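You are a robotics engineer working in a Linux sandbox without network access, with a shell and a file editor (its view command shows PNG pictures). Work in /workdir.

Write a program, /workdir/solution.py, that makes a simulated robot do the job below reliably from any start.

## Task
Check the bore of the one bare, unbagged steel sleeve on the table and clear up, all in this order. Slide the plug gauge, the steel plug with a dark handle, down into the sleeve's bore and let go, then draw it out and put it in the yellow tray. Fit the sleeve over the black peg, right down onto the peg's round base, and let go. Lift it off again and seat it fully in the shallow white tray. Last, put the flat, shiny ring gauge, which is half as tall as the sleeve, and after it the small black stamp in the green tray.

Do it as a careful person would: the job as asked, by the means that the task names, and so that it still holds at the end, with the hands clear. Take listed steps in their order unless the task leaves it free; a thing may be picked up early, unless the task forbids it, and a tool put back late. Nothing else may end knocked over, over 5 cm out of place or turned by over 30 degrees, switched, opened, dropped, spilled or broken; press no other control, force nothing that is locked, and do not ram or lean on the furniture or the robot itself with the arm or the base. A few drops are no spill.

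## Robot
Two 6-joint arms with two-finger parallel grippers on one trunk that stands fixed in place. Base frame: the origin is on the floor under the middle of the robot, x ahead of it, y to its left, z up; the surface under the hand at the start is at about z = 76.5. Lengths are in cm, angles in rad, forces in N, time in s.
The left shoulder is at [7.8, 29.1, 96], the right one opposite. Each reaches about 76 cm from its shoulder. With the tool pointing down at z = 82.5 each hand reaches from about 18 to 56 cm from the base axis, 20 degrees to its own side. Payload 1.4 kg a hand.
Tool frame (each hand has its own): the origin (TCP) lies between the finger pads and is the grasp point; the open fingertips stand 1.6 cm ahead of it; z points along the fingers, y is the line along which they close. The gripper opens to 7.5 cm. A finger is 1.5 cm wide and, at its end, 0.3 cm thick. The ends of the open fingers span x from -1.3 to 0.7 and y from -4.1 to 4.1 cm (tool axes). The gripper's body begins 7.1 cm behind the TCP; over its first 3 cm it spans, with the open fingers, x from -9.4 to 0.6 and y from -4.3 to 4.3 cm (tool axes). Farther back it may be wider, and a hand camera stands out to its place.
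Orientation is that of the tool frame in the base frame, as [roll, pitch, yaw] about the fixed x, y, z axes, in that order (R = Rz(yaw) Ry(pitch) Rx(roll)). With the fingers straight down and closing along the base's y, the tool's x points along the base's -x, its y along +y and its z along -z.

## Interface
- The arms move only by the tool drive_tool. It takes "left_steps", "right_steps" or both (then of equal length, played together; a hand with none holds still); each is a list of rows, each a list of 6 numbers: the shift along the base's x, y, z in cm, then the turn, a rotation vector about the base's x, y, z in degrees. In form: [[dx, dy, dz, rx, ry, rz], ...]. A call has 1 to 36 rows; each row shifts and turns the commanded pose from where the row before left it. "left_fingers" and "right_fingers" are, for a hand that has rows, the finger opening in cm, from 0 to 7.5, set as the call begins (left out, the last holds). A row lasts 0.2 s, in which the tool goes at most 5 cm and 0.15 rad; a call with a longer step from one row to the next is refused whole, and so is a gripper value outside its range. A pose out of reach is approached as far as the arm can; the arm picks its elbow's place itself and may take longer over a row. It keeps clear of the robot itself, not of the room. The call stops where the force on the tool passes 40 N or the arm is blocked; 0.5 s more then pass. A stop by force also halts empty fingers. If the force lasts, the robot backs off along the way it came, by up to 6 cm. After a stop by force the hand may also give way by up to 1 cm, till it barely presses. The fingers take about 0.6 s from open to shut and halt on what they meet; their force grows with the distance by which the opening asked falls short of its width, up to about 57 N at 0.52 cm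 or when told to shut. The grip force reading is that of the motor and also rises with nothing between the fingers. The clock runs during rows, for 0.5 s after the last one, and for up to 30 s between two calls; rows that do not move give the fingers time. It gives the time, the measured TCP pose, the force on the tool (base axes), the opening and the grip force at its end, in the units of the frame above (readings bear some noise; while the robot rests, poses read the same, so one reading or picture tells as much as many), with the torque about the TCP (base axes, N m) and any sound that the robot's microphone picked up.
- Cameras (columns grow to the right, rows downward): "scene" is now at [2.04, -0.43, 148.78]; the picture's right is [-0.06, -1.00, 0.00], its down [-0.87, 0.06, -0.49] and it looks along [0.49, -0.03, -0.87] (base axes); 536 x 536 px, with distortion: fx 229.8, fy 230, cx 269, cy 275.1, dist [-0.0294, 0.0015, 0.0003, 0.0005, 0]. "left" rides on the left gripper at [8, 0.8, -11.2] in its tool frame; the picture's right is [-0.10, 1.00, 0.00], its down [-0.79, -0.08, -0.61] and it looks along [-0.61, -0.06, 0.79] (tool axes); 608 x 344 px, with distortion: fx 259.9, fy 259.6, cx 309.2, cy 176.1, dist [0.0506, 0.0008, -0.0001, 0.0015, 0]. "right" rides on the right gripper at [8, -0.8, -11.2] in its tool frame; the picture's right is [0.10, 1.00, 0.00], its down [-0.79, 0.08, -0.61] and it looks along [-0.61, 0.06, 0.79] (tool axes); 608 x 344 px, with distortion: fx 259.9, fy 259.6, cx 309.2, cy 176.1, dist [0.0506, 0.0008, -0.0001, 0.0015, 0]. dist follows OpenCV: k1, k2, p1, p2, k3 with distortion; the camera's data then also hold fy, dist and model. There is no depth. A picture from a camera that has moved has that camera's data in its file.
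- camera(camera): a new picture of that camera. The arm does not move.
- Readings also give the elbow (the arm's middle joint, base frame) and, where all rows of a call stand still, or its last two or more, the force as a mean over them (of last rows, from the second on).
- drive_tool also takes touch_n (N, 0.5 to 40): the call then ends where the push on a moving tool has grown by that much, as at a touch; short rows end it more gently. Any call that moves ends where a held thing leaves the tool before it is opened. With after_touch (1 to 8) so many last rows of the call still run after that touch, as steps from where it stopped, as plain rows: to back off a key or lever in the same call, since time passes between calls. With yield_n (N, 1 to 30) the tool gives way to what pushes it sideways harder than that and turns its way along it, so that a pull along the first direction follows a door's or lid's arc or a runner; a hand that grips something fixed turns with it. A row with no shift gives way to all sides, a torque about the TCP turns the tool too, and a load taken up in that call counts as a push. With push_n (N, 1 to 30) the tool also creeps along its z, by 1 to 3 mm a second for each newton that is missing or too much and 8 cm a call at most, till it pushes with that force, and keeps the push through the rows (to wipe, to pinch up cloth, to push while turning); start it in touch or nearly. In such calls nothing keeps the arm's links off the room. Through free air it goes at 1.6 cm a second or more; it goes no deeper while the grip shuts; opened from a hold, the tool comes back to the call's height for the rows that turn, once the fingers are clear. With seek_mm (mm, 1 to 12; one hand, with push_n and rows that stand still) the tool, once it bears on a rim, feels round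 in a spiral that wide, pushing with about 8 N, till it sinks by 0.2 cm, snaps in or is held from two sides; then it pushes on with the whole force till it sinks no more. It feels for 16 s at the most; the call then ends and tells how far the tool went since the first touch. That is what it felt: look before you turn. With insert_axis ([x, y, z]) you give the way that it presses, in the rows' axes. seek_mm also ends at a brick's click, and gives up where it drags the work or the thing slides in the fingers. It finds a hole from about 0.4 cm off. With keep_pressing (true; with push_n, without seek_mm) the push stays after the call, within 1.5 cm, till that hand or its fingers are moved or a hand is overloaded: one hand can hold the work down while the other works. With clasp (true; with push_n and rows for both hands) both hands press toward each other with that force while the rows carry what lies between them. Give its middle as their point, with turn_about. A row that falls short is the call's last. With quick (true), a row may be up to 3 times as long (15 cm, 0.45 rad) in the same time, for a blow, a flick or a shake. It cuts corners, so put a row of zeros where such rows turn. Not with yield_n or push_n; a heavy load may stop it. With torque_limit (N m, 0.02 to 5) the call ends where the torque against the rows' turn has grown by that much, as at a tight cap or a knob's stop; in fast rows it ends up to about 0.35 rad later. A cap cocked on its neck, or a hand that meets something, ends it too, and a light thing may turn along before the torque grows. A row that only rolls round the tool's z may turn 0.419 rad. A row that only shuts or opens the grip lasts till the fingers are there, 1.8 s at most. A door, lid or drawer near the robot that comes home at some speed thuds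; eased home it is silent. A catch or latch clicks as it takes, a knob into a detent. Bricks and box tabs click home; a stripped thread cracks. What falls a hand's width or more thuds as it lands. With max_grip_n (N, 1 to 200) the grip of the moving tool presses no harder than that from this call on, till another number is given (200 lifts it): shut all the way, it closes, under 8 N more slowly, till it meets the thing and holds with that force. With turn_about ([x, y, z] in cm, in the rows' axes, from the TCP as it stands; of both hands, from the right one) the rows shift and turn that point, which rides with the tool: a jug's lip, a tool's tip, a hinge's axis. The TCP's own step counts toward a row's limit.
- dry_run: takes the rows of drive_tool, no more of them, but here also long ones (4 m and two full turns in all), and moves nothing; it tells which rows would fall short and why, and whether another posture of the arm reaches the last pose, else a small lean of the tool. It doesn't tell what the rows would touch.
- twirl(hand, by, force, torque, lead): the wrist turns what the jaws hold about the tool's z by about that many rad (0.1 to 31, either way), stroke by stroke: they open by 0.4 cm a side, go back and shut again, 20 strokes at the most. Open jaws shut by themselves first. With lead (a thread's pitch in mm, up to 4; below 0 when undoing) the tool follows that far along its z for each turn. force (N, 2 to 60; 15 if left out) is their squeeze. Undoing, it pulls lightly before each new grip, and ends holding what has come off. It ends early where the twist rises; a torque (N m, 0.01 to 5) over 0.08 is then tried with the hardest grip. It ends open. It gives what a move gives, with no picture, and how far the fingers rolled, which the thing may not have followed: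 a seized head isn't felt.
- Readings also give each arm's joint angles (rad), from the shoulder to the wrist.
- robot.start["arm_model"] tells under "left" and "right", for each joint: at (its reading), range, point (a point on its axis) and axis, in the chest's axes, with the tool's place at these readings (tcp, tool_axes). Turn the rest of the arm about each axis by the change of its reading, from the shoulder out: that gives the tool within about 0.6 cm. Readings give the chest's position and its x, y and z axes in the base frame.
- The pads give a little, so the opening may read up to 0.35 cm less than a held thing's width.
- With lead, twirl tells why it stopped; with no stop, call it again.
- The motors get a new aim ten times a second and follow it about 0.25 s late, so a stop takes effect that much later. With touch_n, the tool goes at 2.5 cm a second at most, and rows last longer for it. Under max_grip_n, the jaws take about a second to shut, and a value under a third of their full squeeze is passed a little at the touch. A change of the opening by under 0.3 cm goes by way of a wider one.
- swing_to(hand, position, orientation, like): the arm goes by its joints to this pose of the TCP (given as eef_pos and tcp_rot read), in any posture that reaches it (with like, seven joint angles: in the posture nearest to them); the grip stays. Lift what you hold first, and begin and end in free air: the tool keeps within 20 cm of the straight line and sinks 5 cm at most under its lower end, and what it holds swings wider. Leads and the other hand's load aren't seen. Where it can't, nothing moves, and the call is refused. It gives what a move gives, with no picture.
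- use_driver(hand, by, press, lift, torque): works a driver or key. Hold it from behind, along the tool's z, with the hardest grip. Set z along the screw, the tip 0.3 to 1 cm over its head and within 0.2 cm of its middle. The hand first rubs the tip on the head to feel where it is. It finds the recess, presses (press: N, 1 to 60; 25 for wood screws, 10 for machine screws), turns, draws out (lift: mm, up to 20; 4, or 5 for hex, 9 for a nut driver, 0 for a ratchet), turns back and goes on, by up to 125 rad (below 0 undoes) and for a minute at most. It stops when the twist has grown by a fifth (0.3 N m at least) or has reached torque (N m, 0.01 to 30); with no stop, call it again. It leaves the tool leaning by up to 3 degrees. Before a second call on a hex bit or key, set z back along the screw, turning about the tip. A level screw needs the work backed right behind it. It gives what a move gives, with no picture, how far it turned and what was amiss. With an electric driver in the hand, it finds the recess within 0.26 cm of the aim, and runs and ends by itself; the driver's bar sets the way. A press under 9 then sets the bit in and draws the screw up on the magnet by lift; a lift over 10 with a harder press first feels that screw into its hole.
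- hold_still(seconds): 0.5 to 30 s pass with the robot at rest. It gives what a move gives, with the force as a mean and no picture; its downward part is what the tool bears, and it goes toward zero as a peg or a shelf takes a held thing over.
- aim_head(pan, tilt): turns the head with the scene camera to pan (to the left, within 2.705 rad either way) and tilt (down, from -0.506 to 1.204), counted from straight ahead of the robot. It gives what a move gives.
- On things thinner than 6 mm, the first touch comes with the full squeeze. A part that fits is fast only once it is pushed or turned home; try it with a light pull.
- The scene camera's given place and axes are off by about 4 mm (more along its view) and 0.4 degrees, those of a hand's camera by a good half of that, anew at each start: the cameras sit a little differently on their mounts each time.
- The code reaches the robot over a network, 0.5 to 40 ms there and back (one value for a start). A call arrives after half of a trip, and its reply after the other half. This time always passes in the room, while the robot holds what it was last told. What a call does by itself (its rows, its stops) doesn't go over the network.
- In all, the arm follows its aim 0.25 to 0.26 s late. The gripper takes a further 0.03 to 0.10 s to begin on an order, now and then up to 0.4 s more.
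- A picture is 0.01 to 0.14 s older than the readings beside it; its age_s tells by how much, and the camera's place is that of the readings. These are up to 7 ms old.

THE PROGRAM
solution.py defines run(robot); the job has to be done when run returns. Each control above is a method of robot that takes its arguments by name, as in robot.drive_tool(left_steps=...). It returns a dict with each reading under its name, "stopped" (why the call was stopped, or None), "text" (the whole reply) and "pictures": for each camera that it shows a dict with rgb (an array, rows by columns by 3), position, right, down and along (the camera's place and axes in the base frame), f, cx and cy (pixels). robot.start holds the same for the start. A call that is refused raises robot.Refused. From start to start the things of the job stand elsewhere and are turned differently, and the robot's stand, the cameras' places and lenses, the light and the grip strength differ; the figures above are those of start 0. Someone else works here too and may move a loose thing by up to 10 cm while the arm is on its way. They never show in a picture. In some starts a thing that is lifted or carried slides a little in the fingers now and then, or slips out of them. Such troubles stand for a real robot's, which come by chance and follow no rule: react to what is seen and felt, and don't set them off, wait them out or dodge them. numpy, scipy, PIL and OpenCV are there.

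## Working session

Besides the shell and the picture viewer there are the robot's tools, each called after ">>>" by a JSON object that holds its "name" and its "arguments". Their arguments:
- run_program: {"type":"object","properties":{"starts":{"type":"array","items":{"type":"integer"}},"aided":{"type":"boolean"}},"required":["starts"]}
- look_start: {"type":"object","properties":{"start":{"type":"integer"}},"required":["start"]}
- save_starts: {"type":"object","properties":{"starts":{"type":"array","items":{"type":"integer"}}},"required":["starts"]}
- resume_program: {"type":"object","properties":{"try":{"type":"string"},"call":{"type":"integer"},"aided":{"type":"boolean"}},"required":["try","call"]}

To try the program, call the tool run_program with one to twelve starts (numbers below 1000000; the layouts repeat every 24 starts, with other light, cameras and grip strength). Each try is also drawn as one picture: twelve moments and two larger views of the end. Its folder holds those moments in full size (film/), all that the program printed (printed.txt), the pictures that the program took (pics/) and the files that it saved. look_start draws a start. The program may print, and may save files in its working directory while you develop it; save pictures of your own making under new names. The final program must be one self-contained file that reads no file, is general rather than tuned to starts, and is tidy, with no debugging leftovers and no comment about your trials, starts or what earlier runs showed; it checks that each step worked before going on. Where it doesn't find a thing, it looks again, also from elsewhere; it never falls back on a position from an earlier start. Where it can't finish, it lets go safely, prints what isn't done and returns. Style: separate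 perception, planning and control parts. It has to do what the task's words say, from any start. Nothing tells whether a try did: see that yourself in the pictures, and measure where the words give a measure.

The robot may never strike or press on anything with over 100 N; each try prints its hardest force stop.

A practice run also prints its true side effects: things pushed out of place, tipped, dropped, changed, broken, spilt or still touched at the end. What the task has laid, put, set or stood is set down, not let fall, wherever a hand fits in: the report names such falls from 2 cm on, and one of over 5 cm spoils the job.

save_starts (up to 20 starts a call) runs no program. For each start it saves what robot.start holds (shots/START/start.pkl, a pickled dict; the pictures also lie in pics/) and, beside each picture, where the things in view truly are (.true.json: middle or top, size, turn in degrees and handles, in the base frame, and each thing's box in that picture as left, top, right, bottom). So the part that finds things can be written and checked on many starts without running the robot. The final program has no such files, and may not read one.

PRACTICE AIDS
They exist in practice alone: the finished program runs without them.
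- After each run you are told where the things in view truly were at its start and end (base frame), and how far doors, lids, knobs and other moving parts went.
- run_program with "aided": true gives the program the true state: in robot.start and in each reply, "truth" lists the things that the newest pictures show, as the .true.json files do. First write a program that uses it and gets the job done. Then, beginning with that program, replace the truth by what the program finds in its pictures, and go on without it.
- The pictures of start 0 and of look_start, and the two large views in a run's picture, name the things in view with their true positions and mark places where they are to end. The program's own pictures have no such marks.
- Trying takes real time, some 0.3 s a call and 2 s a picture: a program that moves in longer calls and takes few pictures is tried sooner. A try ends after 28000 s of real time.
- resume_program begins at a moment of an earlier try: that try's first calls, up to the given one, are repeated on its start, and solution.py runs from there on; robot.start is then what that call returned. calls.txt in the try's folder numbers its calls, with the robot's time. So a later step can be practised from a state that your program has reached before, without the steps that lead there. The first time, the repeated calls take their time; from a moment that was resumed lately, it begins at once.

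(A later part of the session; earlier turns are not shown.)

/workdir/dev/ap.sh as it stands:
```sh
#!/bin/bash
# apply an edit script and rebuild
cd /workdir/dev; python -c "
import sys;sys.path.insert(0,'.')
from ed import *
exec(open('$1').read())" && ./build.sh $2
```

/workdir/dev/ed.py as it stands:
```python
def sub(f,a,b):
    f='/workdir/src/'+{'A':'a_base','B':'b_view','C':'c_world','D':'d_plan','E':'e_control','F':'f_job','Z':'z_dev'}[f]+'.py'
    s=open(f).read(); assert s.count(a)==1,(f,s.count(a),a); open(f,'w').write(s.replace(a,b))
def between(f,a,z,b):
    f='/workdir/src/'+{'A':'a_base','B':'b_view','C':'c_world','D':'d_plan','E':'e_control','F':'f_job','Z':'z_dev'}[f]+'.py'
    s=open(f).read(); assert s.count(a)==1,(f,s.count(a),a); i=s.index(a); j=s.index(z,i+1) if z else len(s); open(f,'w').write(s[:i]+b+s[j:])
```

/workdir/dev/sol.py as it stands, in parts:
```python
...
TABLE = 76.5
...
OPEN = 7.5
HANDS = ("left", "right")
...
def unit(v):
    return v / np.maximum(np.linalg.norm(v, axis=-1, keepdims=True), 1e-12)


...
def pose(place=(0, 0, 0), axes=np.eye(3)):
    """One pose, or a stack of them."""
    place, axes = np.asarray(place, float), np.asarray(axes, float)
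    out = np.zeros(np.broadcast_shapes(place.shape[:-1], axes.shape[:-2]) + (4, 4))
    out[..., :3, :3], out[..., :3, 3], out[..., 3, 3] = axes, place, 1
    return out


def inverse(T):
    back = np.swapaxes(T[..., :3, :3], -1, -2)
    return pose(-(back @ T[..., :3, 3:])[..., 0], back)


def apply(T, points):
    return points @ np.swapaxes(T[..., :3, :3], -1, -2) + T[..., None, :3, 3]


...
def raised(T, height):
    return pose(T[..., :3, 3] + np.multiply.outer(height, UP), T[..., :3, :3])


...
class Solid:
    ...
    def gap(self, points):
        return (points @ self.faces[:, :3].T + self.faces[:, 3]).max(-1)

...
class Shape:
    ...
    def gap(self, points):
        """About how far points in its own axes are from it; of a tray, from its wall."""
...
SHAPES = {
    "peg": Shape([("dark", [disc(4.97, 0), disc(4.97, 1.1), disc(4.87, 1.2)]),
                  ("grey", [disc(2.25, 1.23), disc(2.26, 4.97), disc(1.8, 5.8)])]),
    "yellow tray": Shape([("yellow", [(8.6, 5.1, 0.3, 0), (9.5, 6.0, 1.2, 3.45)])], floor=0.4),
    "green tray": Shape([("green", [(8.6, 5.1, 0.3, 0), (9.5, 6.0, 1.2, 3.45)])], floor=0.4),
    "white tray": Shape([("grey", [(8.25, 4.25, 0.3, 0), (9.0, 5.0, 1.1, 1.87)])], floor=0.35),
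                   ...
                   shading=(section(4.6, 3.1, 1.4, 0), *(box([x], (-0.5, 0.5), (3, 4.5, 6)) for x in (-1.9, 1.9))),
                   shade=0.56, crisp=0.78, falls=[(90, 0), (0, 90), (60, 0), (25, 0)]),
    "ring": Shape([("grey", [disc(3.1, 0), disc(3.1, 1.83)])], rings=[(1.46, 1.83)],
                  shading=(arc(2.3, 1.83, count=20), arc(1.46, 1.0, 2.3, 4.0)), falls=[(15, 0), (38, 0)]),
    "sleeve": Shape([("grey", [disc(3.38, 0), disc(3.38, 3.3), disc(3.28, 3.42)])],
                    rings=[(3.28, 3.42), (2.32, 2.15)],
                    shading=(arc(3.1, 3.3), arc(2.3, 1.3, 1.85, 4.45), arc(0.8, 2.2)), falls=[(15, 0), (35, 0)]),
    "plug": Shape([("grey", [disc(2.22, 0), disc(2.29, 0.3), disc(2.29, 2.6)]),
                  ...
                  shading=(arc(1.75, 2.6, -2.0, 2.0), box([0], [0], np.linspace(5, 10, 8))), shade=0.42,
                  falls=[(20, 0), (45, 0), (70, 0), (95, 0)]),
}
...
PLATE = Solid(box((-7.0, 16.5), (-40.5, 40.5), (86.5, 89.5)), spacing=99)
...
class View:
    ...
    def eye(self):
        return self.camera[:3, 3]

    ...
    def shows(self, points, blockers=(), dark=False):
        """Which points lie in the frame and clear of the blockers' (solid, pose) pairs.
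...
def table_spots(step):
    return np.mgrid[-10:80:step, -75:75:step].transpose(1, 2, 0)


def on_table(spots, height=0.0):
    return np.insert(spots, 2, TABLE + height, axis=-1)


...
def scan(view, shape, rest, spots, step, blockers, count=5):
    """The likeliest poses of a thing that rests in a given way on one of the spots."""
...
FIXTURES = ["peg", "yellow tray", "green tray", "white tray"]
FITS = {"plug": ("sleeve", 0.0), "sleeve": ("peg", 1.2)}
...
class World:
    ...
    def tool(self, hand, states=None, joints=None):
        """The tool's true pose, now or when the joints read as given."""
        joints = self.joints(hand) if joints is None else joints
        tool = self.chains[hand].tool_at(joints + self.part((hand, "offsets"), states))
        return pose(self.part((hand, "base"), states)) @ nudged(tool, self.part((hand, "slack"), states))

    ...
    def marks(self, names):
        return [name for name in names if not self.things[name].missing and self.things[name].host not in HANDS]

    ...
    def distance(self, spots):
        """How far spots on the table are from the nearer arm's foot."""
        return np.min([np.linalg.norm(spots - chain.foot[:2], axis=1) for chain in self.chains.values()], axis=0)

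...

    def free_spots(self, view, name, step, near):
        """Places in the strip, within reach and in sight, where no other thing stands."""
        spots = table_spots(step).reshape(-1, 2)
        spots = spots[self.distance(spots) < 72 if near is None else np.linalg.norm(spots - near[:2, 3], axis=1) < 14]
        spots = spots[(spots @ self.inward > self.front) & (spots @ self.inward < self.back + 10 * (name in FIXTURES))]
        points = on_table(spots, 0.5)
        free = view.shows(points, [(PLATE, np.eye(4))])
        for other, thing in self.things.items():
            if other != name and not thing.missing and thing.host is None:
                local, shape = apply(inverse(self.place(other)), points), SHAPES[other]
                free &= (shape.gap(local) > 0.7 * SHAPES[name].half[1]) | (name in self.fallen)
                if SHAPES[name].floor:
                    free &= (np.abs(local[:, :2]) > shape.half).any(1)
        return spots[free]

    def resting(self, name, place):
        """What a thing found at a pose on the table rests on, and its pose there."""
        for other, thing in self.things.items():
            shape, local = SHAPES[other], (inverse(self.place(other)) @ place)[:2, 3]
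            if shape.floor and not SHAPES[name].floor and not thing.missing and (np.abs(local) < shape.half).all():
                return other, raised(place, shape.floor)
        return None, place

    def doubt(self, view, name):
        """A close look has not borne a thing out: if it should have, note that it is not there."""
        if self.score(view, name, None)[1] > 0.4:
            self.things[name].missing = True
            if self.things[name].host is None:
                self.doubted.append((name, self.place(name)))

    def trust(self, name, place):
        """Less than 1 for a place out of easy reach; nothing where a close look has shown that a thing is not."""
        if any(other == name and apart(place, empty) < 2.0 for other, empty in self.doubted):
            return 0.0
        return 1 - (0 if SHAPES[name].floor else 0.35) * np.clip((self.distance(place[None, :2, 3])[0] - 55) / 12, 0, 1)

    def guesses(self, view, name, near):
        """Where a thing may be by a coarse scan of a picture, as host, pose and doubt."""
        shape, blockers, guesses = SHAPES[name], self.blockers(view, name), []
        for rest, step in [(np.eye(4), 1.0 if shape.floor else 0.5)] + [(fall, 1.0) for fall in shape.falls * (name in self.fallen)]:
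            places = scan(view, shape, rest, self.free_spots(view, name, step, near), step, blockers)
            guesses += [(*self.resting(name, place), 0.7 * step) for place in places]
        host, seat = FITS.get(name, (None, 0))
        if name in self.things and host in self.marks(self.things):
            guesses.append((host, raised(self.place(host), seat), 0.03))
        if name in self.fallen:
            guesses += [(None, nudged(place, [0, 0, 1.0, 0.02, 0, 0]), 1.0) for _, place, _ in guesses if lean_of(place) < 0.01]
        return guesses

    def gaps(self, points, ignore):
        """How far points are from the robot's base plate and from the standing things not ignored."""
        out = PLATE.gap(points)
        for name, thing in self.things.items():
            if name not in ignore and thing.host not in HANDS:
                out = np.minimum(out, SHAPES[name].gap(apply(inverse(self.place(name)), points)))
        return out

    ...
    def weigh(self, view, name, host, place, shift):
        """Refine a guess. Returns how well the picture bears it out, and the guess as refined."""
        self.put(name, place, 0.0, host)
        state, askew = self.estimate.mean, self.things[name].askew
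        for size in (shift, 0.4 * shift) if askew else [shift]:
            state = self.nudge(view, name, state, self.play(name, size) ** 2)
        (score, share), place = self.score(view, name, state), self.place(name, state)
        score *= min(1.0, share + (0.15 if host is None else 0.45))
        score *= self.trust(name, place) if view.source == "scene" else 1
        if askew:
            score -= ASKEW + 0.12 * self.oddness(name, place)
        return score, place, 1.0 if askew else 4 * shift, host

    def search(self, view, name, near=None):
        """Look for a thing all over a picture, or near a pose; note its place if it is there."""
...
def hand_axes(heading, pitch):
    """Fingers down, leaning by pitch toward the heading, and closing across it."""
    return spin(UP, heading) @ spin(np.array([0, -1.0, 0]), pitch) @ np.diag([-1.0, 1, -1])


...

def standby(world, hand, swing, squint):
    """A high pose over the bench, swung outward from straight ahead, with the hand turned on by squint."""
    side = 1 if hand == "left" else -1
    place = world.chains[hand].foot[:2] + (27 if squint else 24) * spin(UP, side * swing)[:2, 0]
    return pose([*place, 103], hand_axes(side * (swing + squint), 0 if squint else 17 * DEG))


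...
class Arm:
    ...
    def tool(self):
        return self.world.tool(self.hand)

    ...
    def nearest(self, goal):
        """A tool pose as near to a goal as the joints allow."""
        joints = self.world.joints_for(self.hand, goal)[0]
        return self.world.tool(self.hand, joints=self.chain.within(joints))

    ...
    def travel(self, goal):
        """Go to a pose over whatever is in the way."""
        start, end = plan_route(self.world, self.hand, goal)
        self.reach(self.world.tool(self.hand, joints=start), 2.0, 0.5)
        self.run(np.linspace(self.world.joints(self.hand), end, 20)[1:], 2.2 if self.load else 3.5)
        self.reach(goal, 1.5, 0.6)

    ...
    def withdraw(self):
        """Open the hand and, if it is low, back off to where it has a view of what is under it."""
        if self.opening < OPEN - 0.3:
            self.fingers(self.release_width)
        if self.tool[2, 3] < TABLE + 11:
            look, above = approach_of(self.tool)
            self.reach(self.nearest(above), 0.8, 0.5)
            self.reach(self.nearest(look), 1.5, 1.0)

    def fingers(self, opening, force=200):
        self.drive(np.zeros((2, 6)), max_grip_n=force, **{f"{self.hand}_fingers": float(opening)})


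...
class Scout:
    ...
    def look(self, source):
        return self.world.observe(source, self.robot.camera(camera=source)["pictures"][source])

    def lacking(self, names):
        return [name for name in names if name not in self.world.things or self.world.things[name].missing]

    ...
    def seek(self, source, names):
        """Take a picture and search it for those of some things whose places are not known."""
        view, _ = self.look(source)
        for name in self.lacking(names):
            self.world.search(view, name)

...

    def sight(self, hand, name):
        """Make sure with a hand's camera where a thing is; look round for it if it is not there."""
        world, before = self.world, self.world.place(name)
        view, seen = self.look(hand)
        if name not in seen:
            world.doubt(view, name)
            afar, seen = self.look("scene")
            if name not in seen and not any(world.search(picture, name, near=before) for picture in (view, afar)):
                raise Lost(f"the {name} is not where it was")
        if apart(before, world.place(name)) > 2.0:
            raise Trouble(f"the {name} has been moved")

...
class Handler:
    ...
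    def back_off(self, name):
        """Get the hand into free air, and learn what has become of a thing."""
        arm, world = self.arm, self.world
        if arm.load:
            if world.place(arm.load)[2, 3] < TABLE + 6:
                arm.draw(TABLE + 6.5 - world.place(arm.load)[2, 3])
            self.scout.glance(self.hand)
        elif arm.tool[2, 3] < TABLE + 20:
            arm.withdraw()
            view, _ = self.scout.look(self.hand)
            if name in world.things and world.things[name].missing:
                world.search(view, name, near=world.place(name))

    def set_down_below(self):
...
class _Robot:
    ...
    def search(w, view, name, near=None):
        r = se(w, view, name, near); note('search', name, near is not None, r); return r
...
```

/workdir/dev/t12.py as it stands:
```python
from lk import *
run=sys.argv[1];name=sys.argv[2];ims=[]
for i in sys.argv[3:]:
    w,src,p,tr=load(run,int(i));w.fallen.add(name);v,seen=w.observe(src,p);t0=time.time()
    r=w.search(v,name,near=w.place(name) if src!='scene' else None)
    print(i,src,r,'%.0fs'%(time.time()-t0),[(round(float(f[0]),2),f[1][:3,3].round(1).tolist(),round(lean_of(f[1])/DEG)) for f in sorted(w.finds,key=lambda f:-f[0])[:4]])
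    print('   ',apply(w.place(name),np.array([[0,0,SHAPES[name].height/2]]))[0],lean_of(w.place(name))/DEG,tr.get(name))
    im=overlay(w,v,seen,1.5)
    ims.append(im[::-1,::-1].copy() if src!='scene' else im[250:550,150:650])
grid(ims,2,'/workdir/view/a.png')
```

```bash
cd /workdir/dev; cat > /tmp/e6.py <<'EOF'
between('C','    def guesses(self','    def gaps(self','''    def guesses(self, view, name, near):
        """Where a thing may be by a coarse scan of a picture, as host, pose and doubt.

        From close by, one that has fallen is also tried leaning, lying and on top of others.
        """
        shape, blockers, fallen = SHAPES[name], self.blockers(view, name), name in self.fallen and view.source in HANDS
        step = 1.0 if shape.floor else 0.5
        places = scan(view, shape, np.eye(4), self.free_spots(view, name, step, near), step, blockers)
        guesses = [(*self.resting(name, place), 0.7 * step) for place in places]
        host, seat = FITS.get(name, (None, 0))
        if name in self.things and host in self.marks(self.things):
            guesses.append((host, raised(self.place(host), seat), 0.03))
        for rest in shape.falls if fallen else ():
            places = scan(view, shape, rest, self.free_spots(view, name, 1.0, near, crowded=True), 1.0, blockers)
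            guesses += [(*self.resting(name, place), 0.8) for place in places]
        return guesses

''')
between('C','    def free_spots','    def resting','''    def free_spots(self, view, name, step, near, crowded=False):
        """Places in the strip, within reach and in sight; unless they may be crowded, where no other thing stands."""
        spots = table_spots(step).reshape(-1, 2)
        spots = spots[self.distance(spots) < 72 if near is None else np.linalg.norm(spots - near[:2, 3], axis=1) < 14]
        spots = spots[(spots @ self.inward > self.front) & (spots @ self.inward < self.back + 10 * (name in FIXTURES))]
        points = on_table(spots, 0.5)
        free = view.shows(points, [(PLATE, np.eye(4))])
        for other, thing in self.things.items():
            if other != name and not thing.missing and thing.host is None and not crowded:
                local, shape = apply(inverse(self.place(other)), points), SHAPES[other]
                free &= shape.gap(local) > 0.7 * SHAPES[name].half[1]
                if SHAPES[name].floor:
                    free &= (np.abs(local[:, :2]) > shape.half).any(1)
        return spots[free]

''')
sub('C',"ASKEW + 0.12 * self.oddness","ASKEW + 0.25 * self.oddness")
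sub('C','''score *= self.trust(name, place) if view.source == "scene" else 1''','''score *= self.trust(name, place) if view.eye[2] > TABLE + 35 else 1''')
sub('A',"falls=[(90, 0), (0, 90), (60, 0), (25, 0)]","falls=[(90, 0), (0, 90), (60, 0), (15, 0)]")
sub('A',"falls=[(20, 0), (45, 0), (70, 0), (95, 0)]","falls=[(12, 0), (40, 0), (68, 0), (95, 0)]")
sub('A',"falls=[(15, 0), (38, 0)]","falls=[(12, 0), (35, 0)]")
sub('A',"falls=[(15, 0), (35, 0)]","falls=[(12, 0), (35, 0)]")
sub('D','''def standby(''','''def vantage(world, hand, place, back):
    """A pose from which the hand looks down on a place, standing back from it toward the robot by so much."""
    away = unit(place[:2, 3] - world.chains[hand].foot[:2])
    return pose([*(place[:2, 3] - back * away), TABLE + 18], hand_axes(np.arctan2(away[1], away[0]), 0.0))


def standby(''')
sub('F','''    def sight(self, hand, name):''','''    def hunt(self, hand, name):
        """Look for a missing thing with a hand's camera, over where it was, then nearer and farther."""
        arm, place = self.arms[hand], self.world.place(name)
        for back in (4, 15, -7):
            if self.lacking([name]):
                arm.travel(arm.nearest(vantage(self.world, hand, place, back)))
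                self.seek(hand, [name])

    def sight(self, hand, name):''')
sub('F','''        elif arm.tool[2, 3] < TABLE + 20:
            arm.withdraw()
            view, _ = self.scout.look(self.hand)
            if name in world.things and world.things[name].missing:
                world.search(view, name, near=world.place(name))
''','''        elif arm.tool[2, 3] < TABLE + 24:
            arm.withdraw()
            if name in world.things:
                self.scout.hunt(self.hand, name)
''')
sub('E','''        if self.opening < OPEN - 0.3:
            self.fingers(self.release_width)
''','''        if self.opening < OPEN - 0.3:
            self.fingers(self.release_width if self.opening > 1.0 else OPEN)
''')
EOF
./ap.sh /tmp/e6.py; python t12.py 015_start20 plug 19 20 21 24 25 27 28; cat sol.py drop.py > ../solution.py
```

```text
19 right True 4s [(0.47, [35.8, 0.6, 79.2], 67), (0.45, [36.2, 1.2, 79.5], 78), (0.43, [37.0, 2.4, 79.4], 87), (0.42, [37.3, 2.8, 78.5], 85)]
    [38.56  4.66 81.43] 68.03208906420146 {'name': 'plug gauge', 'centre': [38.1, 4.1, 81.5], 'size': [4.6, 4.6, 11.0], 'yaw': -31.0, 'tilt': 68, 'foot_top_z': [76.9, 86.0]}
20 scene False 0s [(0.25, [38.0, 21.6, 76.5], 0), (0.2, [34.6, 3.5, 76.5], 0), (0.15, [31.8, -0.4, 76.5], 0), (0.12, [43.6, 3.2, 76.5], 0)]
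    [36.48  1.52 81.92] 0.0 {'name': 'plug gauge', 'centre': [38.1, 4.1, 81.5], 'size': [4.6, 4.6, 11.0], 'yaw': -31.0, 'tilt': 68, 'foot_top_z': [76.9, 86.0]}
21 scene False 0s [(0.25, [38.0, 21.7, 76.5], 0), (0.22, [33.1, -0.3, 76.5], 0), (0.17, [34.6, 3.5, 76.5], 0), (0.12, [46.1, 25.3, 76.5], 0)]
    [36.48  1.52 81.92] 0.0 {'name': 'plug gauge', 'centre': [38.1, 4.1, 81.5], 'size': [4.6, 4.6, 11.0], 'yaw': -31.0, 'tilt': 68, 'foot_top_z': [76.9, 86.0]}
24 right False 1s [(0.1, [42.7, -14.4, 82.5], 116), (0.06, [49.1, -14.2, 80.4], 78), (0.04, [43.6, -14.9, 78.7], 86), (-0.19, [37.0, -14.6, 79.5], 109)]
    [36.48  1.52 81.92] 0.0 {'name': 'plug gauge', 'centre': [38.1, 4.1, 81.5], 'size': [4.6, 4.6, 11.0], 'yaw': -31.0, 'tilt': 68, 'foot_top_z': [76.9, 86.0]}
25 scene False 0s [(0.26, [37.9, 21.4, 76.5], 0), (0.19, [33.1, -0.3, 76.5], 0), (0.18, [34.3, 3.5, 76.5], 0), (0.16, [37.4, 22.4, 76.5], 0)]
    [36.48  1.52 81.92] 0.0 {'name': 'plug gauge', 'centre': [38.1, 4.1, 81.5], 'size': [4.6, 4.6, 11.0], 'yaw': -31.0, 'tilt': 68, 'foot_top_z': [76.9, 86.0]}
27 right False 3s [(0.37, [33.1, -4.3, 80.5], 105), (0.23, [33.7, -2.4, 79.1], 103), (0.21, [34.7, 1.1, 76.5], 0), (0.16, [32.2, -3.9, 76.5], 0)]
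    [36.48  1.52 81.92] 0.0 {'name': 'plug gauge', 'centre': [38.1, 4.1, 81.5], 'size': [4.6, 4.6, 11.0], 'yaw': -31.0, 'tilt': 68, 'foot_top_z': [76.9, 86.0]}
28 scene False 0s [(0.22, [38.0, 21.1, 76.5], 0), (0.19, [32.7, -0.4, 76.5], 0), (0.18, [34.4, 3.4, 76.5], 0), (0.13, [36.4, 21.4, 76.5], 0)]
    [36.48  1.52 81.92] 0.0 {'name': 'plug gauge', 'centre': [38.1, 4.1, 81.5], 'size': [4.6, 4.6, 11.0], 'yaw': -31.0, 'tilt': 68, 'foot_top_z': [76.9, 86.0]}
```

>>> {"name": "run_program", "arguments": {"starts": [48,49,50,51], "aided": true}}

```text
start 48: the program ran to its end; ended at 121 s after 44 calls; force stops 0; side effects: plug gauge was dropped, not set down; plug gauge was let fall 10 cm into its place; picture: runs/016_start48/film.png
truly, at the start (base frame, cm): plug gauge middle [36.2, -22.4, 82.0], turned 127.0 degrees; sleeve's bore top [28.7, -12.0, 76.5], turned 18.0 degrees; yellow sample tray top [50.2, -27.7, 76.7], turned 79.0 degrees; bare steel sleeve middle [28.7, -12.0, 78.2], turned 18.0 degrees; base of the gauge peg top [46.0, -8.0, 77.6], turned 90.0 degrees; white to-measure tray top [57.0, -6.5, 76.8], turned 90.0 degrees; 30 mm ring gauge middle [35.5, 33.3, 77.4], turned 36.0 degrees; pre-inked inspection stamp middle [37.9, 13.8, 79.9], turned 27.0 degrees; lid middle [45.0, -72.0, 101.3], turned 90.0 degrees; green water bottle middle [45.0, -72.0, 89.1], turned 90.0 degrees; black bore gauge peg middle [46.0, -8.0, 79.4], turned 90.0 degrees; green bore-ok tray middle [49.0, 22.0, 78.2], turned 90.0 degrees; yellow sample tray middle [50.2, -27.7, 78.2], turned 79.0 degrees; white to-measure tray middle [57.0, -6.5, 77.5], turned 90.0 degrees; bagged steel sleeve middle [64.0, -42.5, 78.3], turned 53.0 degrees
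truly, at the end (base frame, cm): plug gauge middle [30.9, -27.8, 78.3], turned 113.0 degrees; sleeve's bore top [28.7, -12.0, 76.5], turned 18.0 degrees; yellow sample tray top [50.2, -27.7, 76.7], turned 79.0 degrees; bare steel sleeve middle [28.7, -12.0, 78.2], turned 18.0 degrees; base of the gauge peg top [46.0, -8.0, 77.6], turned 90.0 degrees; white to-measure tray top [57.0, -6.5, 76.8], turned 90.0 degrees; 30 mm ring gauge middle [35.5, 33.3, 77.4], turned 36.0 degrees; green bore-ok tray top [49.0, 22.0, 76.7], turned 90.0 degrees; pre-inked inspection stamp middle [37.9, 13.8, 79.9], turned 27.0 degrees; lid middle [45.0, -72.0, 101.3], turned 90.0 degrees; green water bottle middle [45.0, -72.0, 89.1], turned 90.0 degrees
Trying to slide the plug gauge into the sleeve: the plug has slipped out of the fingers.
Trying to slide the plug gauge into the sleeve: the hand has met something.
Trying to slide the plug gauge into the sleeve: no hand can take the plug to the sleeve.
Trying to slide the plug gauge into the sleeve: no hand can take the plug to the sleeve.
Trying to slide the plug gauge into the sleeve: no hand can take the plug to the sleeve.
Trying to slide the plug gauge into the sleeve: no hand can take the plug to the sleeve.
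Trying to slide the plug gauge into the sleeve: no hand can take the plug to the sleeve.
Trying to slide the plug gauge into the sleeve: no hand can take the plug to the sleeve.
Not done: slide the plug gauge into the sleeve.
Not done: put the plug gauge in the yellow tray.
Not done: fit the sleeve over the peg.
Not done: seat the sleeve in the white tray.
Not done: put the ring gauge in the green tray.
Not done: put the stamp in the green tray.

start 49: the program ran to its end; ended at 241 s after 96 calls; force stops 0; side effects: plug gauge on the floor; plug gauge was dropped, not set down; picture: runs/016_start49/film.png
truly, at the start (base frame, cm): plug gauge middle [36.7, -19.1, 82.0], turned -178.0 degrees; sleeve's bore top [29.6, 1.0, 76.5], turned 20.0 degrees; yellow sample tray top [48.0, -25.0, 76.7], turned 90.0 degrees; bare steel sleeve middle [29.6, 1.0, 78.2], turned 20.0 degrees; base of the gauge peg top [46.0, -8.0, 77.6], turned 90.0 degrees; white to-measure tray top [57.0, -6.5, 76.8], turned 90.0 degrees; 30 mm ring gauge middle [37.0, 39.0, 77.4], turned 86.0 degrees; pre-inked inspection stamp middle [48.6, 8.1, 79.9], turned 154.0 degrees; yellow sample tray middle [48.0, -25.0, 78.2], turned 90.0 degrees; black bore gauge peg middle [46.0, -8.0, 79.4], turned 90.0 degrees; bagged steel sleeve middle [65.3, -34.5, 78.3], turned 34.0 degrees; bagged steel sleeve middle [66.3, -26.5, 78.3], turned 112.0 degrees; bagged steel sleeve middle [64.0, -42.5, 78.3], turned 53.0 degrees; bagged steel sleeve middle [66.3, -18.9, 78.3], turned -172.0 degrees; white to-measure tray middle [57.0, -6.5, 77.5], turned 90.0 degrees; bagged steel sleeve middle [72.5, -30.5, 78.3], turned -129.0 degrees
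truly, at the end (base frame, cm): sleeve's bore top [29.6, 1.0, 76.5], turned 20.0 degrees; yellow sample tray top [48.0, -25.0, 76.7], turned 90.0 degrees; bare steel sleeve middle [29.6, 1.0, 78.2], turned 20.0 degrees; base of the gauge peg top [46.0, -8.0, 77.6], turned 90.0 degrees; white to-measure tray top [57.0, -6.5, 76.8], turned 90.0 degrees; 30 mm ring gauge middle [37.0, 39.0, 77.4], turned 86.0 degrees; green bore-ok tray top [48.3, 22.3, 76.7], turned -89.0 degrees; pre-inked inspection stamp middle [48.6, 8.1, 79.9], turned 154.0 degrees; green water bottle middle [45.0, -72.0, 89.1], turned 90.0 degrees
Trying to slide the plug gauge into the sleeve: the plug has slipped out of the fingers.
Trying to slide the plug gauge into the sleeve: the sleeve is not where it was.
Trying to slide the plug gauge into the sleeve: the plug is not where it was.
Trying to slide the plug gauge into the sleeve: a pose is out of reach.
Trying to slide the plug gauge into the sleeve: a pose is out of reach.
Trying to slide the plug gauge into the sleeve: a pose is out of reach.
Trying to slide the plug gauge into the sleeve: a pose is out of reach.
Trying to slide the plug gauge into the sleeve: a pose is out of reach.
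Not done: slide the plug gauge into the sleeve.
Not done: put the plug gauge in the yellow tray.
Not done: fit the sleeve over the peg.
Not done: seat the sleeve in the white tray.
Not done: put the ring gauge in the green tray.
Not done: put the stamp in the green tray.

start 50: the program ran to its end; ended at 333 s after 116 calls; force stops 0; side effects: plug gauge was dropped, not set down; plug gauge was let fall 6 cm into its place; picture: runs/016_start50/film.png
truly, at the start (base frame, cm): plug gauge middle [40.7, -27.9, 82.0], turned 168.0 degrees; sleeve's bore top [39.4, -11.0, 76.5], turned -171.0 degrees; bare steel sleeve middle [39.4, -11.0, 78.2], turned -171.0 degrees; base of the gauge peg top [51.0, -8.0, 77.6], turned 90.0 degrees; white to-measure tray top [62.0, -6.5, 76.8], turned 90.0 degrees; 30 mm ring gauge middle [37.5, 29.3, 77.4], turned 88.0 degrees; green bore-ok tray top [51.1, 15.1, 76.7], turned -5.0 degrees; pre-inked inspection stamp middle [39.2, -0.7, 79.9], turned -166.0 degrees; black bore gauge peg middle [51.0, -8.0, 79.4], turned 90.0 degrees; green bore-ok tray middle [51.1, 15.1, 78.2], turned -5.0 degrees; yellow sample tray middle [53.7, -33.7, 78.2], turned 106.0 degrees; white to-measure tray middle [62.0, -6.5, 77.5], turned 90.0 degrees
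truly, at the end (base frame, cm): plug gauge middle [43.6, -11.1, 81.5], turned -180.0 degrees; sleeve's bore top [39.8, -11.0, 76.5], turned 177.0 degrees; yellow sample tray top [53.7, -33.7, 76.7], turned 106.0 degrees; bare steel sleeve middle [39.8, -11.0, 78.2], turned 177.0 degrees; base of the gauge peg top [51.0, -8.0, 77.6], turned 90.0 degrees; white to-measure tray top [62.0, -6.5, 76.8], turned 90.0 degrees; 30 mm ring gauge middle [37.5, 29.3, 77.4], turned 88.0 degrees; green bore-ok tray top [51.1, 15.1, 76.7], turned -5.0 degrees; pre-inked inspection stamp middle [39.2, -0.7, 79.9], turned -166.0 degrees; lid middle [50.0, -72.0, 101.3], turned 90.0 degrees; green water bottle middle [50.0, -72.0, 89.1], turned 90.0 degrees
Trying to slide the plug gauge into the sleeve: the plug has slipped out of the fingers.
Trying to put the plug gauge in the yellow tray: the plug has slipped out of the fingers.
Trying to put the plug gauge in the yellow tray: a pose is out of reach.
Trying to put the plug gauge in the yellow tray: a pose is out of reach.
Trying to put the plug gauge in the yellow tray: a pose is out of reach.
Trying to put the plug gauge in the yellow tray: a pose is out of reach.
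Trying to put the plug gauge in the yellow tray: a pose is out of reach.
Trying to put the plug gauge in the yellow tray: a pose is out of reach.
Trying to put the plug gauge in the yellow tray: a pose is out of reach.
Not done: put the plug gauge in the yellow tray.
Not done: fit the sleeve over the peg.
Not done: seat the sleeve in the white tray.
Not done: put the ring gauge in the green tray.
Not done: put the stamp in the green tray.

start 51: the program ran to its end; ended at 162 s after 87 calls; force stops 4, the hardest at 40 N; side effects: none; picture: runs/016_start51/film.png
truly, at the start (base frame, cm): plug gauge middle [34.4, -16.4, 82.0], turned 69.0 degrees; sleeve's bore top [33.4, -2.2, 76.5], turned -176.0 degrees; yellow sample tray top [37.4, -32.6, 76.7], turned -61.0 degrees; bare steel sleeve middle [33.4, -2.2, 78.2], turned -176.0 degrees; base of the gauge peg top [46.0, -13.0, 77.6], turned 90.0 degrees; white to-measure tray top [57.0, -11.5, 76.8], turned 90.0 degrees; 30 mm ring gauge middle [34.6, 29.6, 77.4], turned -113.0 degrees; green bore-ok tray top [48.6, 22.0, 76.7], turned 82.0 degrees; pre-inked inspection stamp middle [35.2, 17.7, 79.9], turned 123.0 degrees; yellow sample tray middle [37.4, -32.6, 78.2], turned -61.0 degrees; black bore gauge peg middle [46.0, -13.0, 79.4], turned 90.0 degrees; white to-measure tray middle [57.0, -11.5, 77.5], turned 90.0 degrees; bagged steel sleeve middle [66.3, -31.5, 78.3], turned 112.0 degrees; bagged steel sleeve middle [65.3, -39.5, 78.3], turned 34.0 degrees; bagged steel sleeve middle [66.3, -23.9, 78.3], turned -172.0 degrees; bagged steel sleeve middle [64.0, -47.5, 78.3], turned 53.0 degrees
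truly, at the end (base frame, cm): plug gauge middle [43.4, 9.0, 82.0], turned 91.0 degrees; sleeve's bore top [33.6, -2.7, 76.5], turned -172.0 degrees; yellow sample tray top [37.4, -32.6, 76.7], turned -61.0 degrees; bare steel sleeve middle [33.6, -2.7, 78.2], turned -172.0 degrees; base of the gauge peg top [46.0, -13.0, 77.6], turned 90.0 degrees; 30 mm ring gauge middle [34.6, 29.6, 77.4], turned -113.0 degrees; green bore-ok tray top [48.6, 22.0, 76.7], turned 82.0 degrees; pre-inked inspection stamp middle [35.2, 17.7, 79.9], turned 123.0 degrees; green bore-ok tray middle [48.6, 22.0, 78.2], turned 82.0 degrees; black bore gauge peg middle [46.0, -13.0, 79.4], turned 90.0 degrees; white to-measure tray middle [57.0, -11.5, 77.5], turned 90.0 degrees; bagged steel sleeve middle [66.5, 21.0, 78.5], turned 130.0 degrees; milky bag middle [66.9, 21.8, 76.6]; milky bag middle [66.6, 22.8, 76.7]; bagged steel sleeve middle [74.0, 1.6, 78.3], turned 47.0 degrees; bagged steel sleeve middle [69.0, -16.5, 78.3], turned -70.0 degrees
Trying to slide the plug gauge into the sleeve: the plug has slipped out of the fingers.
Trying to put the plug gauge in the yellow tray: stopped in row 3 (right hand): the force on the tool passed its limit at 40 N (the readings are from after the stop); the commanded pose is now the measured one.
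Trying to put the plug gauge in the yellow tray: stopped in row 6 (right hand): the force on the tool passed its limit at 40 N (the readings are from after the stop); the commanded pose is now the measured one.
Trying to put the plug gauge in the yellow tray: a pose is out of reach.
Trying to put the plug gauge in the yellow tray: a pose is out of reach.
Trying to put the plug gauge in the yellow tray: a pose is out of reach.
Trying to put the plug gauge in the yellow tray: a pose is out of reach.
Trying to put the plug gauge in the yellow tray: a pose is out of reach.
Trying to put the plug gauge in the yellow tray: a pose is out of reach.
Not done: put the plug gauge in the yellow tray.
Not done: fit the sleeve over the peg.
Not done: seat the sleeve in the white tray.
Not done: put the ring gauge in the green tray.
Not done: put the stamp in the green tray.
```

```bash
cd /workdir; for s in 48 50; do echo == $s; sed -n '/DROP/,$p' runs/016_start$s/dev.txt | grep -v "reach .*tol" | cut -c1-210 | head -44; done
```

```text
== 48
[20] DROP plug [ 39.5  -22.89  85.69] 46.23
[21]   fingers right 7.50 -> 7.49 0.00 t 46.20
[23]   fingers right 0.00 -> 0.00 41.60 t 48.60
[23] PRINT Trying to slide the plug gauge into the sleeve: the plug has slipped out of the fingers.
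[24]   fingers right 7.50 -> 7.46 0.10 t 49.90
[26] look 9 right d0.39/0.4 peg 0.72/0.6[-0.7 0.2 0.0] yel 0.55/0.9 gre 0.51/0.6 whi 0.59/0.5 sta 0.57/0.5[-0.8 -0.2 -0.0] sle 0.71/0.5[-0.6 0.1 0.1] plu? -0.04/1.0[10.1 5.2 3.7 t98/0]
[26] finds plug [(0.25, [39.4, 12.3, 78.6], 83), (0.24, [48.0, -18.5, 77.8], 22), (0.23, [41.3, 11.2, 79.5], 61)]
[26] search plug False False
[28] look 10 right d0.04/0.1 peg 0.45/0.3[-0.7 0.2 0.0] yel 0.54/0.6 gre 0.53/0.4 whi 0.63/0.4 sta 0.56/1.0[-0.8 -0.1 -0.0] sle 0.65/1.0[-0.6 0.1 0.1] plu? -0.04/1.0[10.1 5.2 3.7 t98/0]
[28] finds plug [(0.41, [35.6, -26.3, 78.6], 91), (0.27, [28.3, -10.0, 78.0], 41), (0.26, [26.9, -28.1, 76.5], 0)]
[28] search plug False False
[32] blocked [-3.17  1.06  8.29 38.2   0.47  1.1 ]
[33] PRINT Trying to slide the plug gauge into the sleeve: the hand has met something.
[35] look 11 right d0.10/0.2 peg 0.72/0.6[-0.7 0.2 0.0] yel 0.57/0.9 gre 0.55/0.6 whi 0.63/0.5 sta 0.55/0.4[-0.7 -0.1 -0.0] sle 0.71/0.5[-0.6 0.1 0.1] plu? -0.02/1.0[10.1 5.2 3.7 t98/0]
[35] finds plug [(0.27, [54.4, 16.5, 77.9], 49), (0.22, [51.6, 12.9, 79.5], 90), (0.22, [46.7, -19.4, 78.8], 20)]
[35] search plug False False
[37] look 12 right d0.09/0.1 peg 0.46/0.3[-0.7 0.2 0.0] yel 0.55/0.6 gre 0.52/0.4 whi 0.65/0.4 sta 0.54/1.0[-0.7 -0.1 -0.0] sle 0.65/1.0[-0.6 0.1 0.1] plu? -0.03/1.0[10.1 5.2 3.7 t98/0]
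[37] finds plug [(0.47, [35.5, -26.3, 79.1], 98), (0.32, [28.9, -11.8, 79.7], 41), (0.3, [27.8, -13.3, 81.2], 31)]
[37] search plug False True
[38] look 13 scene d0.00/0.0 peg 0.52/1.0[-0.6 0.2 0.0] yel 0.57/0.5 gre 0.62/1.0 whi 0.59/1.0 sta 0.61/1.0[-0.6 0.0 -0.0] rin 0.65/1.0[-0.3 0.2 0.0] sle 0.43/1.0[-0.6 0.2 0.1] plu? 0.20/0.6[-0.6 0.3 -0.0 t98/9
[38] PRINT Trying to slide the plug gauge into the sleeve: no hand can take the plug to the sleeve.
[39] look 14 scene d0.00/0.0 peg 0.52/1.0[-0.6 0.2 0.0] yel 0.57/0.5 gre 0.62/1.0 whi 0.61/1.0 sta 0.60/1.0[-0.6 0.1 -0.0] rin 0.65/1.0[-0.3 0.2 0.0] sle 0.44/1.0[-0.6 0.2 0.1] plu? 0.20/0.6[-0.6 0.3 -0.0 t98/9
[39] PRINT Trying to slide the plug gauge into the sleeve: no hand can take the plug to the sleeve.
[40] look 15 scene d0.00/0.0 peg 0.52/1.0[-0.6 0.2 0.0] yel 0.57/0.5 gre 0.62/1.0 whi 0.61/1.0 sta 0.61/1.0[-0.5 0.1 -0.0] rin 0.65/1.0[-0.3 0.2 0.0] sle 0.43/1.0[-0.6 0.2 0.1] plu? 0.20/0.6[-0.6 0.3 -0.0 t98/9
[40] PRINT Trying to slide the plug gauge into the sleeve: no hand can take the plug to the sleeve.
[41] look 16 scene d0.00/0.0 peg 0.52/1.0[-0.6 0.1 0.0] yel 0.57/0.5 gre 0.63/1.0 whi 0.61/1.0 sta 0.62/1.0[-0.5 0.1 -0.0] rin 0.64/1.0[-0.3 0.2 0.0] sle 0.45/1.0[-0.6 0.2 0.1] plu? 0.21/0.6[-0.6 0.3 -0.0 t98/9
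[41] PRINT Trying to slide the plug gauge into the sleeve: no hand can take the plug to the sleeve.
[42] look 17 scene d0.00/0.0 peg 0.51/1.0[-0.5 0.1 0.0] yel 0.56/0.5 gre 0.63/1.0 whi 0.62/1.0 sta 0.62/1.0[-0.5 0.1 -0.0] rin 0.65/1.0[-0.3 0.2 0.0] sle 0.44/1.0[-0.6 0.2 0.1] plu? 0.20/0.6[-0.6 0.3 -0.0 t98/9
[42] PRINT Trying to slide the plug gauge into the sleeve: no hand can take the plug to the sleeve.
[43] look 18 scene d0.00/0.0 peg 0.52/1.0[-0.5 0.1 0.0] yel 0.57/0.5 gre 0.62/1.0 whi 0.63/1.0 sta 0.62/1.0[-0.4 0.1 -0.0] rin 0.65/1.0[-0.3 0.2 0.0] sle 0.45/1.0[-0.6 0.2 0.1] plu? 0.21/0.6[-0.6 0.3 -0.0 t98/9
[43] PRINT Trying to slide the plug gauge into the sleeve: no hand can take the plug to the sleeve.
[44] PRINT Not done: slide the plug gauge into the sleeve.
[44] PRINT Not done: put the plug gauge in the yellow tray.
[44] PRINT Not done: fit the sleeve over the peg.
[44] PRINT Not done: seat the sleeve in the white tray.
[44] PRINT Not done: put the ring gauge in the green tray.
[44] PRINT Not done: put the stamp in the green tray.
[44] end 168.90 67.41
== 50
[20] DROP plug [ 42.12 -21.01  84.07] 22.10
[21]   fingers right 7.50 -> 7.50 0.10 t 44.40
[23]   fingers right 0.00 -> 0.00 41.00 t 47.00
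[23] PRINT Trying to slide the plug gauge into the sleeve: the plug has slipped out of the fingers.
[24]   fingers right 7.50 -> 7.47 0.10 t 48.40
[26] look 9 right d0.28/0.3 peg 0.58/0.5[0.2 0.2 0.0] yel 0.51/0.9 gre 0.44/0.6 whi 0.62/0.6 sta 0.65/1.0[0.2 0.2 -0.0] sle 0.61/1.0[0.2 0.2 0.0] plu? 0.24/1.0[0.7 0.5 0.0]
[26] finds plug [(0.46, [42.5, -21.4, 76.5], 0), (0.41, [44.7, 17.9, 79.1], 28), (0.25, [43.0, -22.4, 81.0], 89)]
[26] search plug False True
[27] look 10 scene d0.00/0.0 peg 0.49/1.0[0.1 0.3 0.0] gre 0.64/1.0 whi 0.62/1.0 sta 0.69/1.0[0.1 0.3 -0.0] rin 0.70/1.0[0.1 0.5 -0.0] sle 0.36/1.0[0.1 0.2 0.0] plu 0.29/0.9[0.1 0.2 0.0]
[27] cost 0.39
[27] plan plug sleeve right pitch 0 heading 15 w 2.10
[29] look 11 right d0.06/0.1 peg 0.65/0.4[0.1 0.2 0.0] yel 0.52/0.9 gre 0.33/0.5 whi 0.56/0.6 sta 0.61/1.0[0.1 0.3 -0.0] sle 0.67/1.0[0.1 0.2 0.0] plu 0.47/1.0[0.0 0.2 0.0]
[29] cost 0.39
[29] plan plug sleeve right pitch 0 heading 15 w 2.10
[30]   fingers right 5.10 -> 5.08 0.00 t 65.80
[32] look 12 right d0.15/0.2 peg 0.77/0.3[0.1 0.2 0.0] yel 0.41/0.6 gre 0.48/0.4 whi 0.69/0.3 sta 0.51/0.8[0.1 0.2 -0.0] sle 0.67/1.0[0.1 0.2 0.1] plu 0.53/1.0[0.0 0.2 0.0]
[34] look 13 right d0.09/0.2 yel 0.36/0.5 sta 0.57/0.5[0.1 0.2 -0.1] sle 0.69/1.0[0.1 0.3 0.1] plu 0.53/1.0[0.0 0.2 0.0]
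[35]   fingers right 0.00 -> 2.14 55.40 t 72.40
[37] lift [-0.03 -0.05  5.69 -0.    0.   -0.  ] [4.6]
[38] look 14 right d0.18/0.3 peg 0.68/0.6[0.1 0.2 0.0] yel 0.48/0.8 gre 0.43/0.5 sta 0.55/0.9[0.1 0.2 -0.1] sle 0.63/1.0[0.1 0.2 0.1] plu 0.59/0.6[-0.0 0.2 0.0 t0/0]
[38] seat 0.35 [0. 0. 0.] 0.00
[40] look 15 right d0.23/0.3 yel 0.40/0.5 gre 0.51/0.4 whi 0.46/0.4 sta 0.75/1.0[0.1 0.3 -0.1] rin 0.68/1.0[0.1 0.4 -0.0] sle 0.40/0.6[0.1 0.2 0.1] plu 0.51/0.6[0.1 0.1 0.1 t0/0]
[42] look 16 right d0.05/0.1 yel 0.36/0.4 gre 0.49/0.4 whi 0.53/0.3 sta 0.68/1.0[0.1 0.3 -0.1] rin 0.69/0.8[0.1 0.4 -0.0] sle 0.50/0.6[0.1 0.2 0.1] plu 0.42/0.6[0.0 0.2 0.2 t0/0]
[44] look 17 right d0.09/0.2 yel 0.37/0.4 gre 0.46/0.4 whi 0.55/0.3 sta 0.62/0.9[0.1 0.3 -0.1] rin 0.66/0.7[0.1 0.4 -0.0] sle 0.48/0.6[0.1 0.2 0.1] plu 0.50/0.6[0.1 0.2 0.2 t0/0]
[45] enter 2.25 [-0.14 -0.03 -2.25 -0.    0.    0.  ]
[46] rock 1.43 [-0.23  0.03 -1.43  0.01  0.01  0.  ]
[47] wiggle 0.77 [-0.14  0.06 -0.77 -0.    0.01 -0.  ]
[48] look 18 right d0.13/0.2 yel? 0.33/0.3 gre 0.42/0.4 sta 0.57/0.9[0.1 0.3 -0.1] rin 0.58/0.4[0.1 0.4 -0.0] sle 0.47/0.6[0.0 0.2 0.1] plu 0.53/0.4[0.1 0.2 0.1 t1/1]
[49] wiggle 0.18 [ 0.    0.02 -0.18  0.   -0.   -0.  ]
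[51] look 19 right d0.08/0.2 yel? 0.33/0.3 gre 0.43/0.3 sta 0.55/0.9[0.1 0.3 -0.1] rin 0.45/0.3[0.1 0.4 -0.0] sle 0.46/0.6[0.0 0.2 0.1] plu 0.61/0.4[0.0 0.2 0.2 t0/0]
[51] seated 0.16
[53]   fingers right 5.14 -> 5.15 0.00 t 109.70
[56] FOLLOW plug 0.43 0.54 [0.11 0.07 0.   0.   0.   0.  ]
[56] look 20 right d0.07/0.1 peg 0.66/0.7[0.1 0.2 0.0] yel 0.45/0.5 gre 0.53/0.4 whi 0.57/0.5 sta 0.76/1.0[0.1 0.3 -0.1] rin 0.67/1.0[0.1 0.4 -0.0] sle 0.47/0.7[-0.1 0.2 0.1] plu 0.54/0.8[0.1 0.2 0.0]
[57] look 21 scene d0.00/0.0 peg 0.61/0.4[0.1 0.2 0.0] gre 0.63/1.0 whi 0.49/0.4 sta 0.70/1.0[0.1 0.3 -0.1] rin 0.69/1.0[0.1 0.4 -0.0] sle? 0.18/0.7[-0.1 0.2 0.1] plu 0.35/0.9[0.1 0.2 0.0]
[57] finds sleeve [(0.2, [47.7, -69.0, 76.5], 0), (0.19, [49.8, -72.1, 76.5], 0), (0.18, [64.7, 55.9, 76.5], 0)]
[57] search sleeve False False
[57] cost 0.42
[57] plan plug yellow tray right pitch 10 heading 30 w 2.10
[59] look 22 right d0.08/0.1 peg 0.64/0.7[0.1 0.2 0.0] yel 0.48/0.4 gre 0.51/0.6 whi 0.57/0.7 sta 0.73/1.0[0.1 0.3 -0.1] rin 0.67/1.0[0.1 0.4 -0.0] sle? 0.38/0.7[-0.1 0.2 0.1] plu 0.52/0.9[0.1 0.2 0.0]
[59] cost 0.42
[59] plan plug yellow tray right pitch 10 heading 30 w 2.10
[61] look 23 right d0.16/0.3 peg 0.65/0.4[0.1 0.2 0.0] yel 0.37/0.4 gre 0.42/0.5 whi 0.56/0.6 sta 0.59/0.9[0.1 0.3 -0.1] rin 0.67/0.9[0.1 0.4 -0.0] sle 0.51/0.7[0.0 0.2 0.1] plu 0.57/0.6[0.1 0.2 0.0]
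[63] look 24 right d0.14/0.3 yel 0.33/0.3 gre 0.47/0.3 sta 0.55/0.7[0.1 0.2 -0.1] rin 0.59/0.5[0.1 0.4 -0.0] sle 0.53/0.6[0.0 0.2 0.1] plu 0.52/0.7[0.1 0.3 0.0]
```

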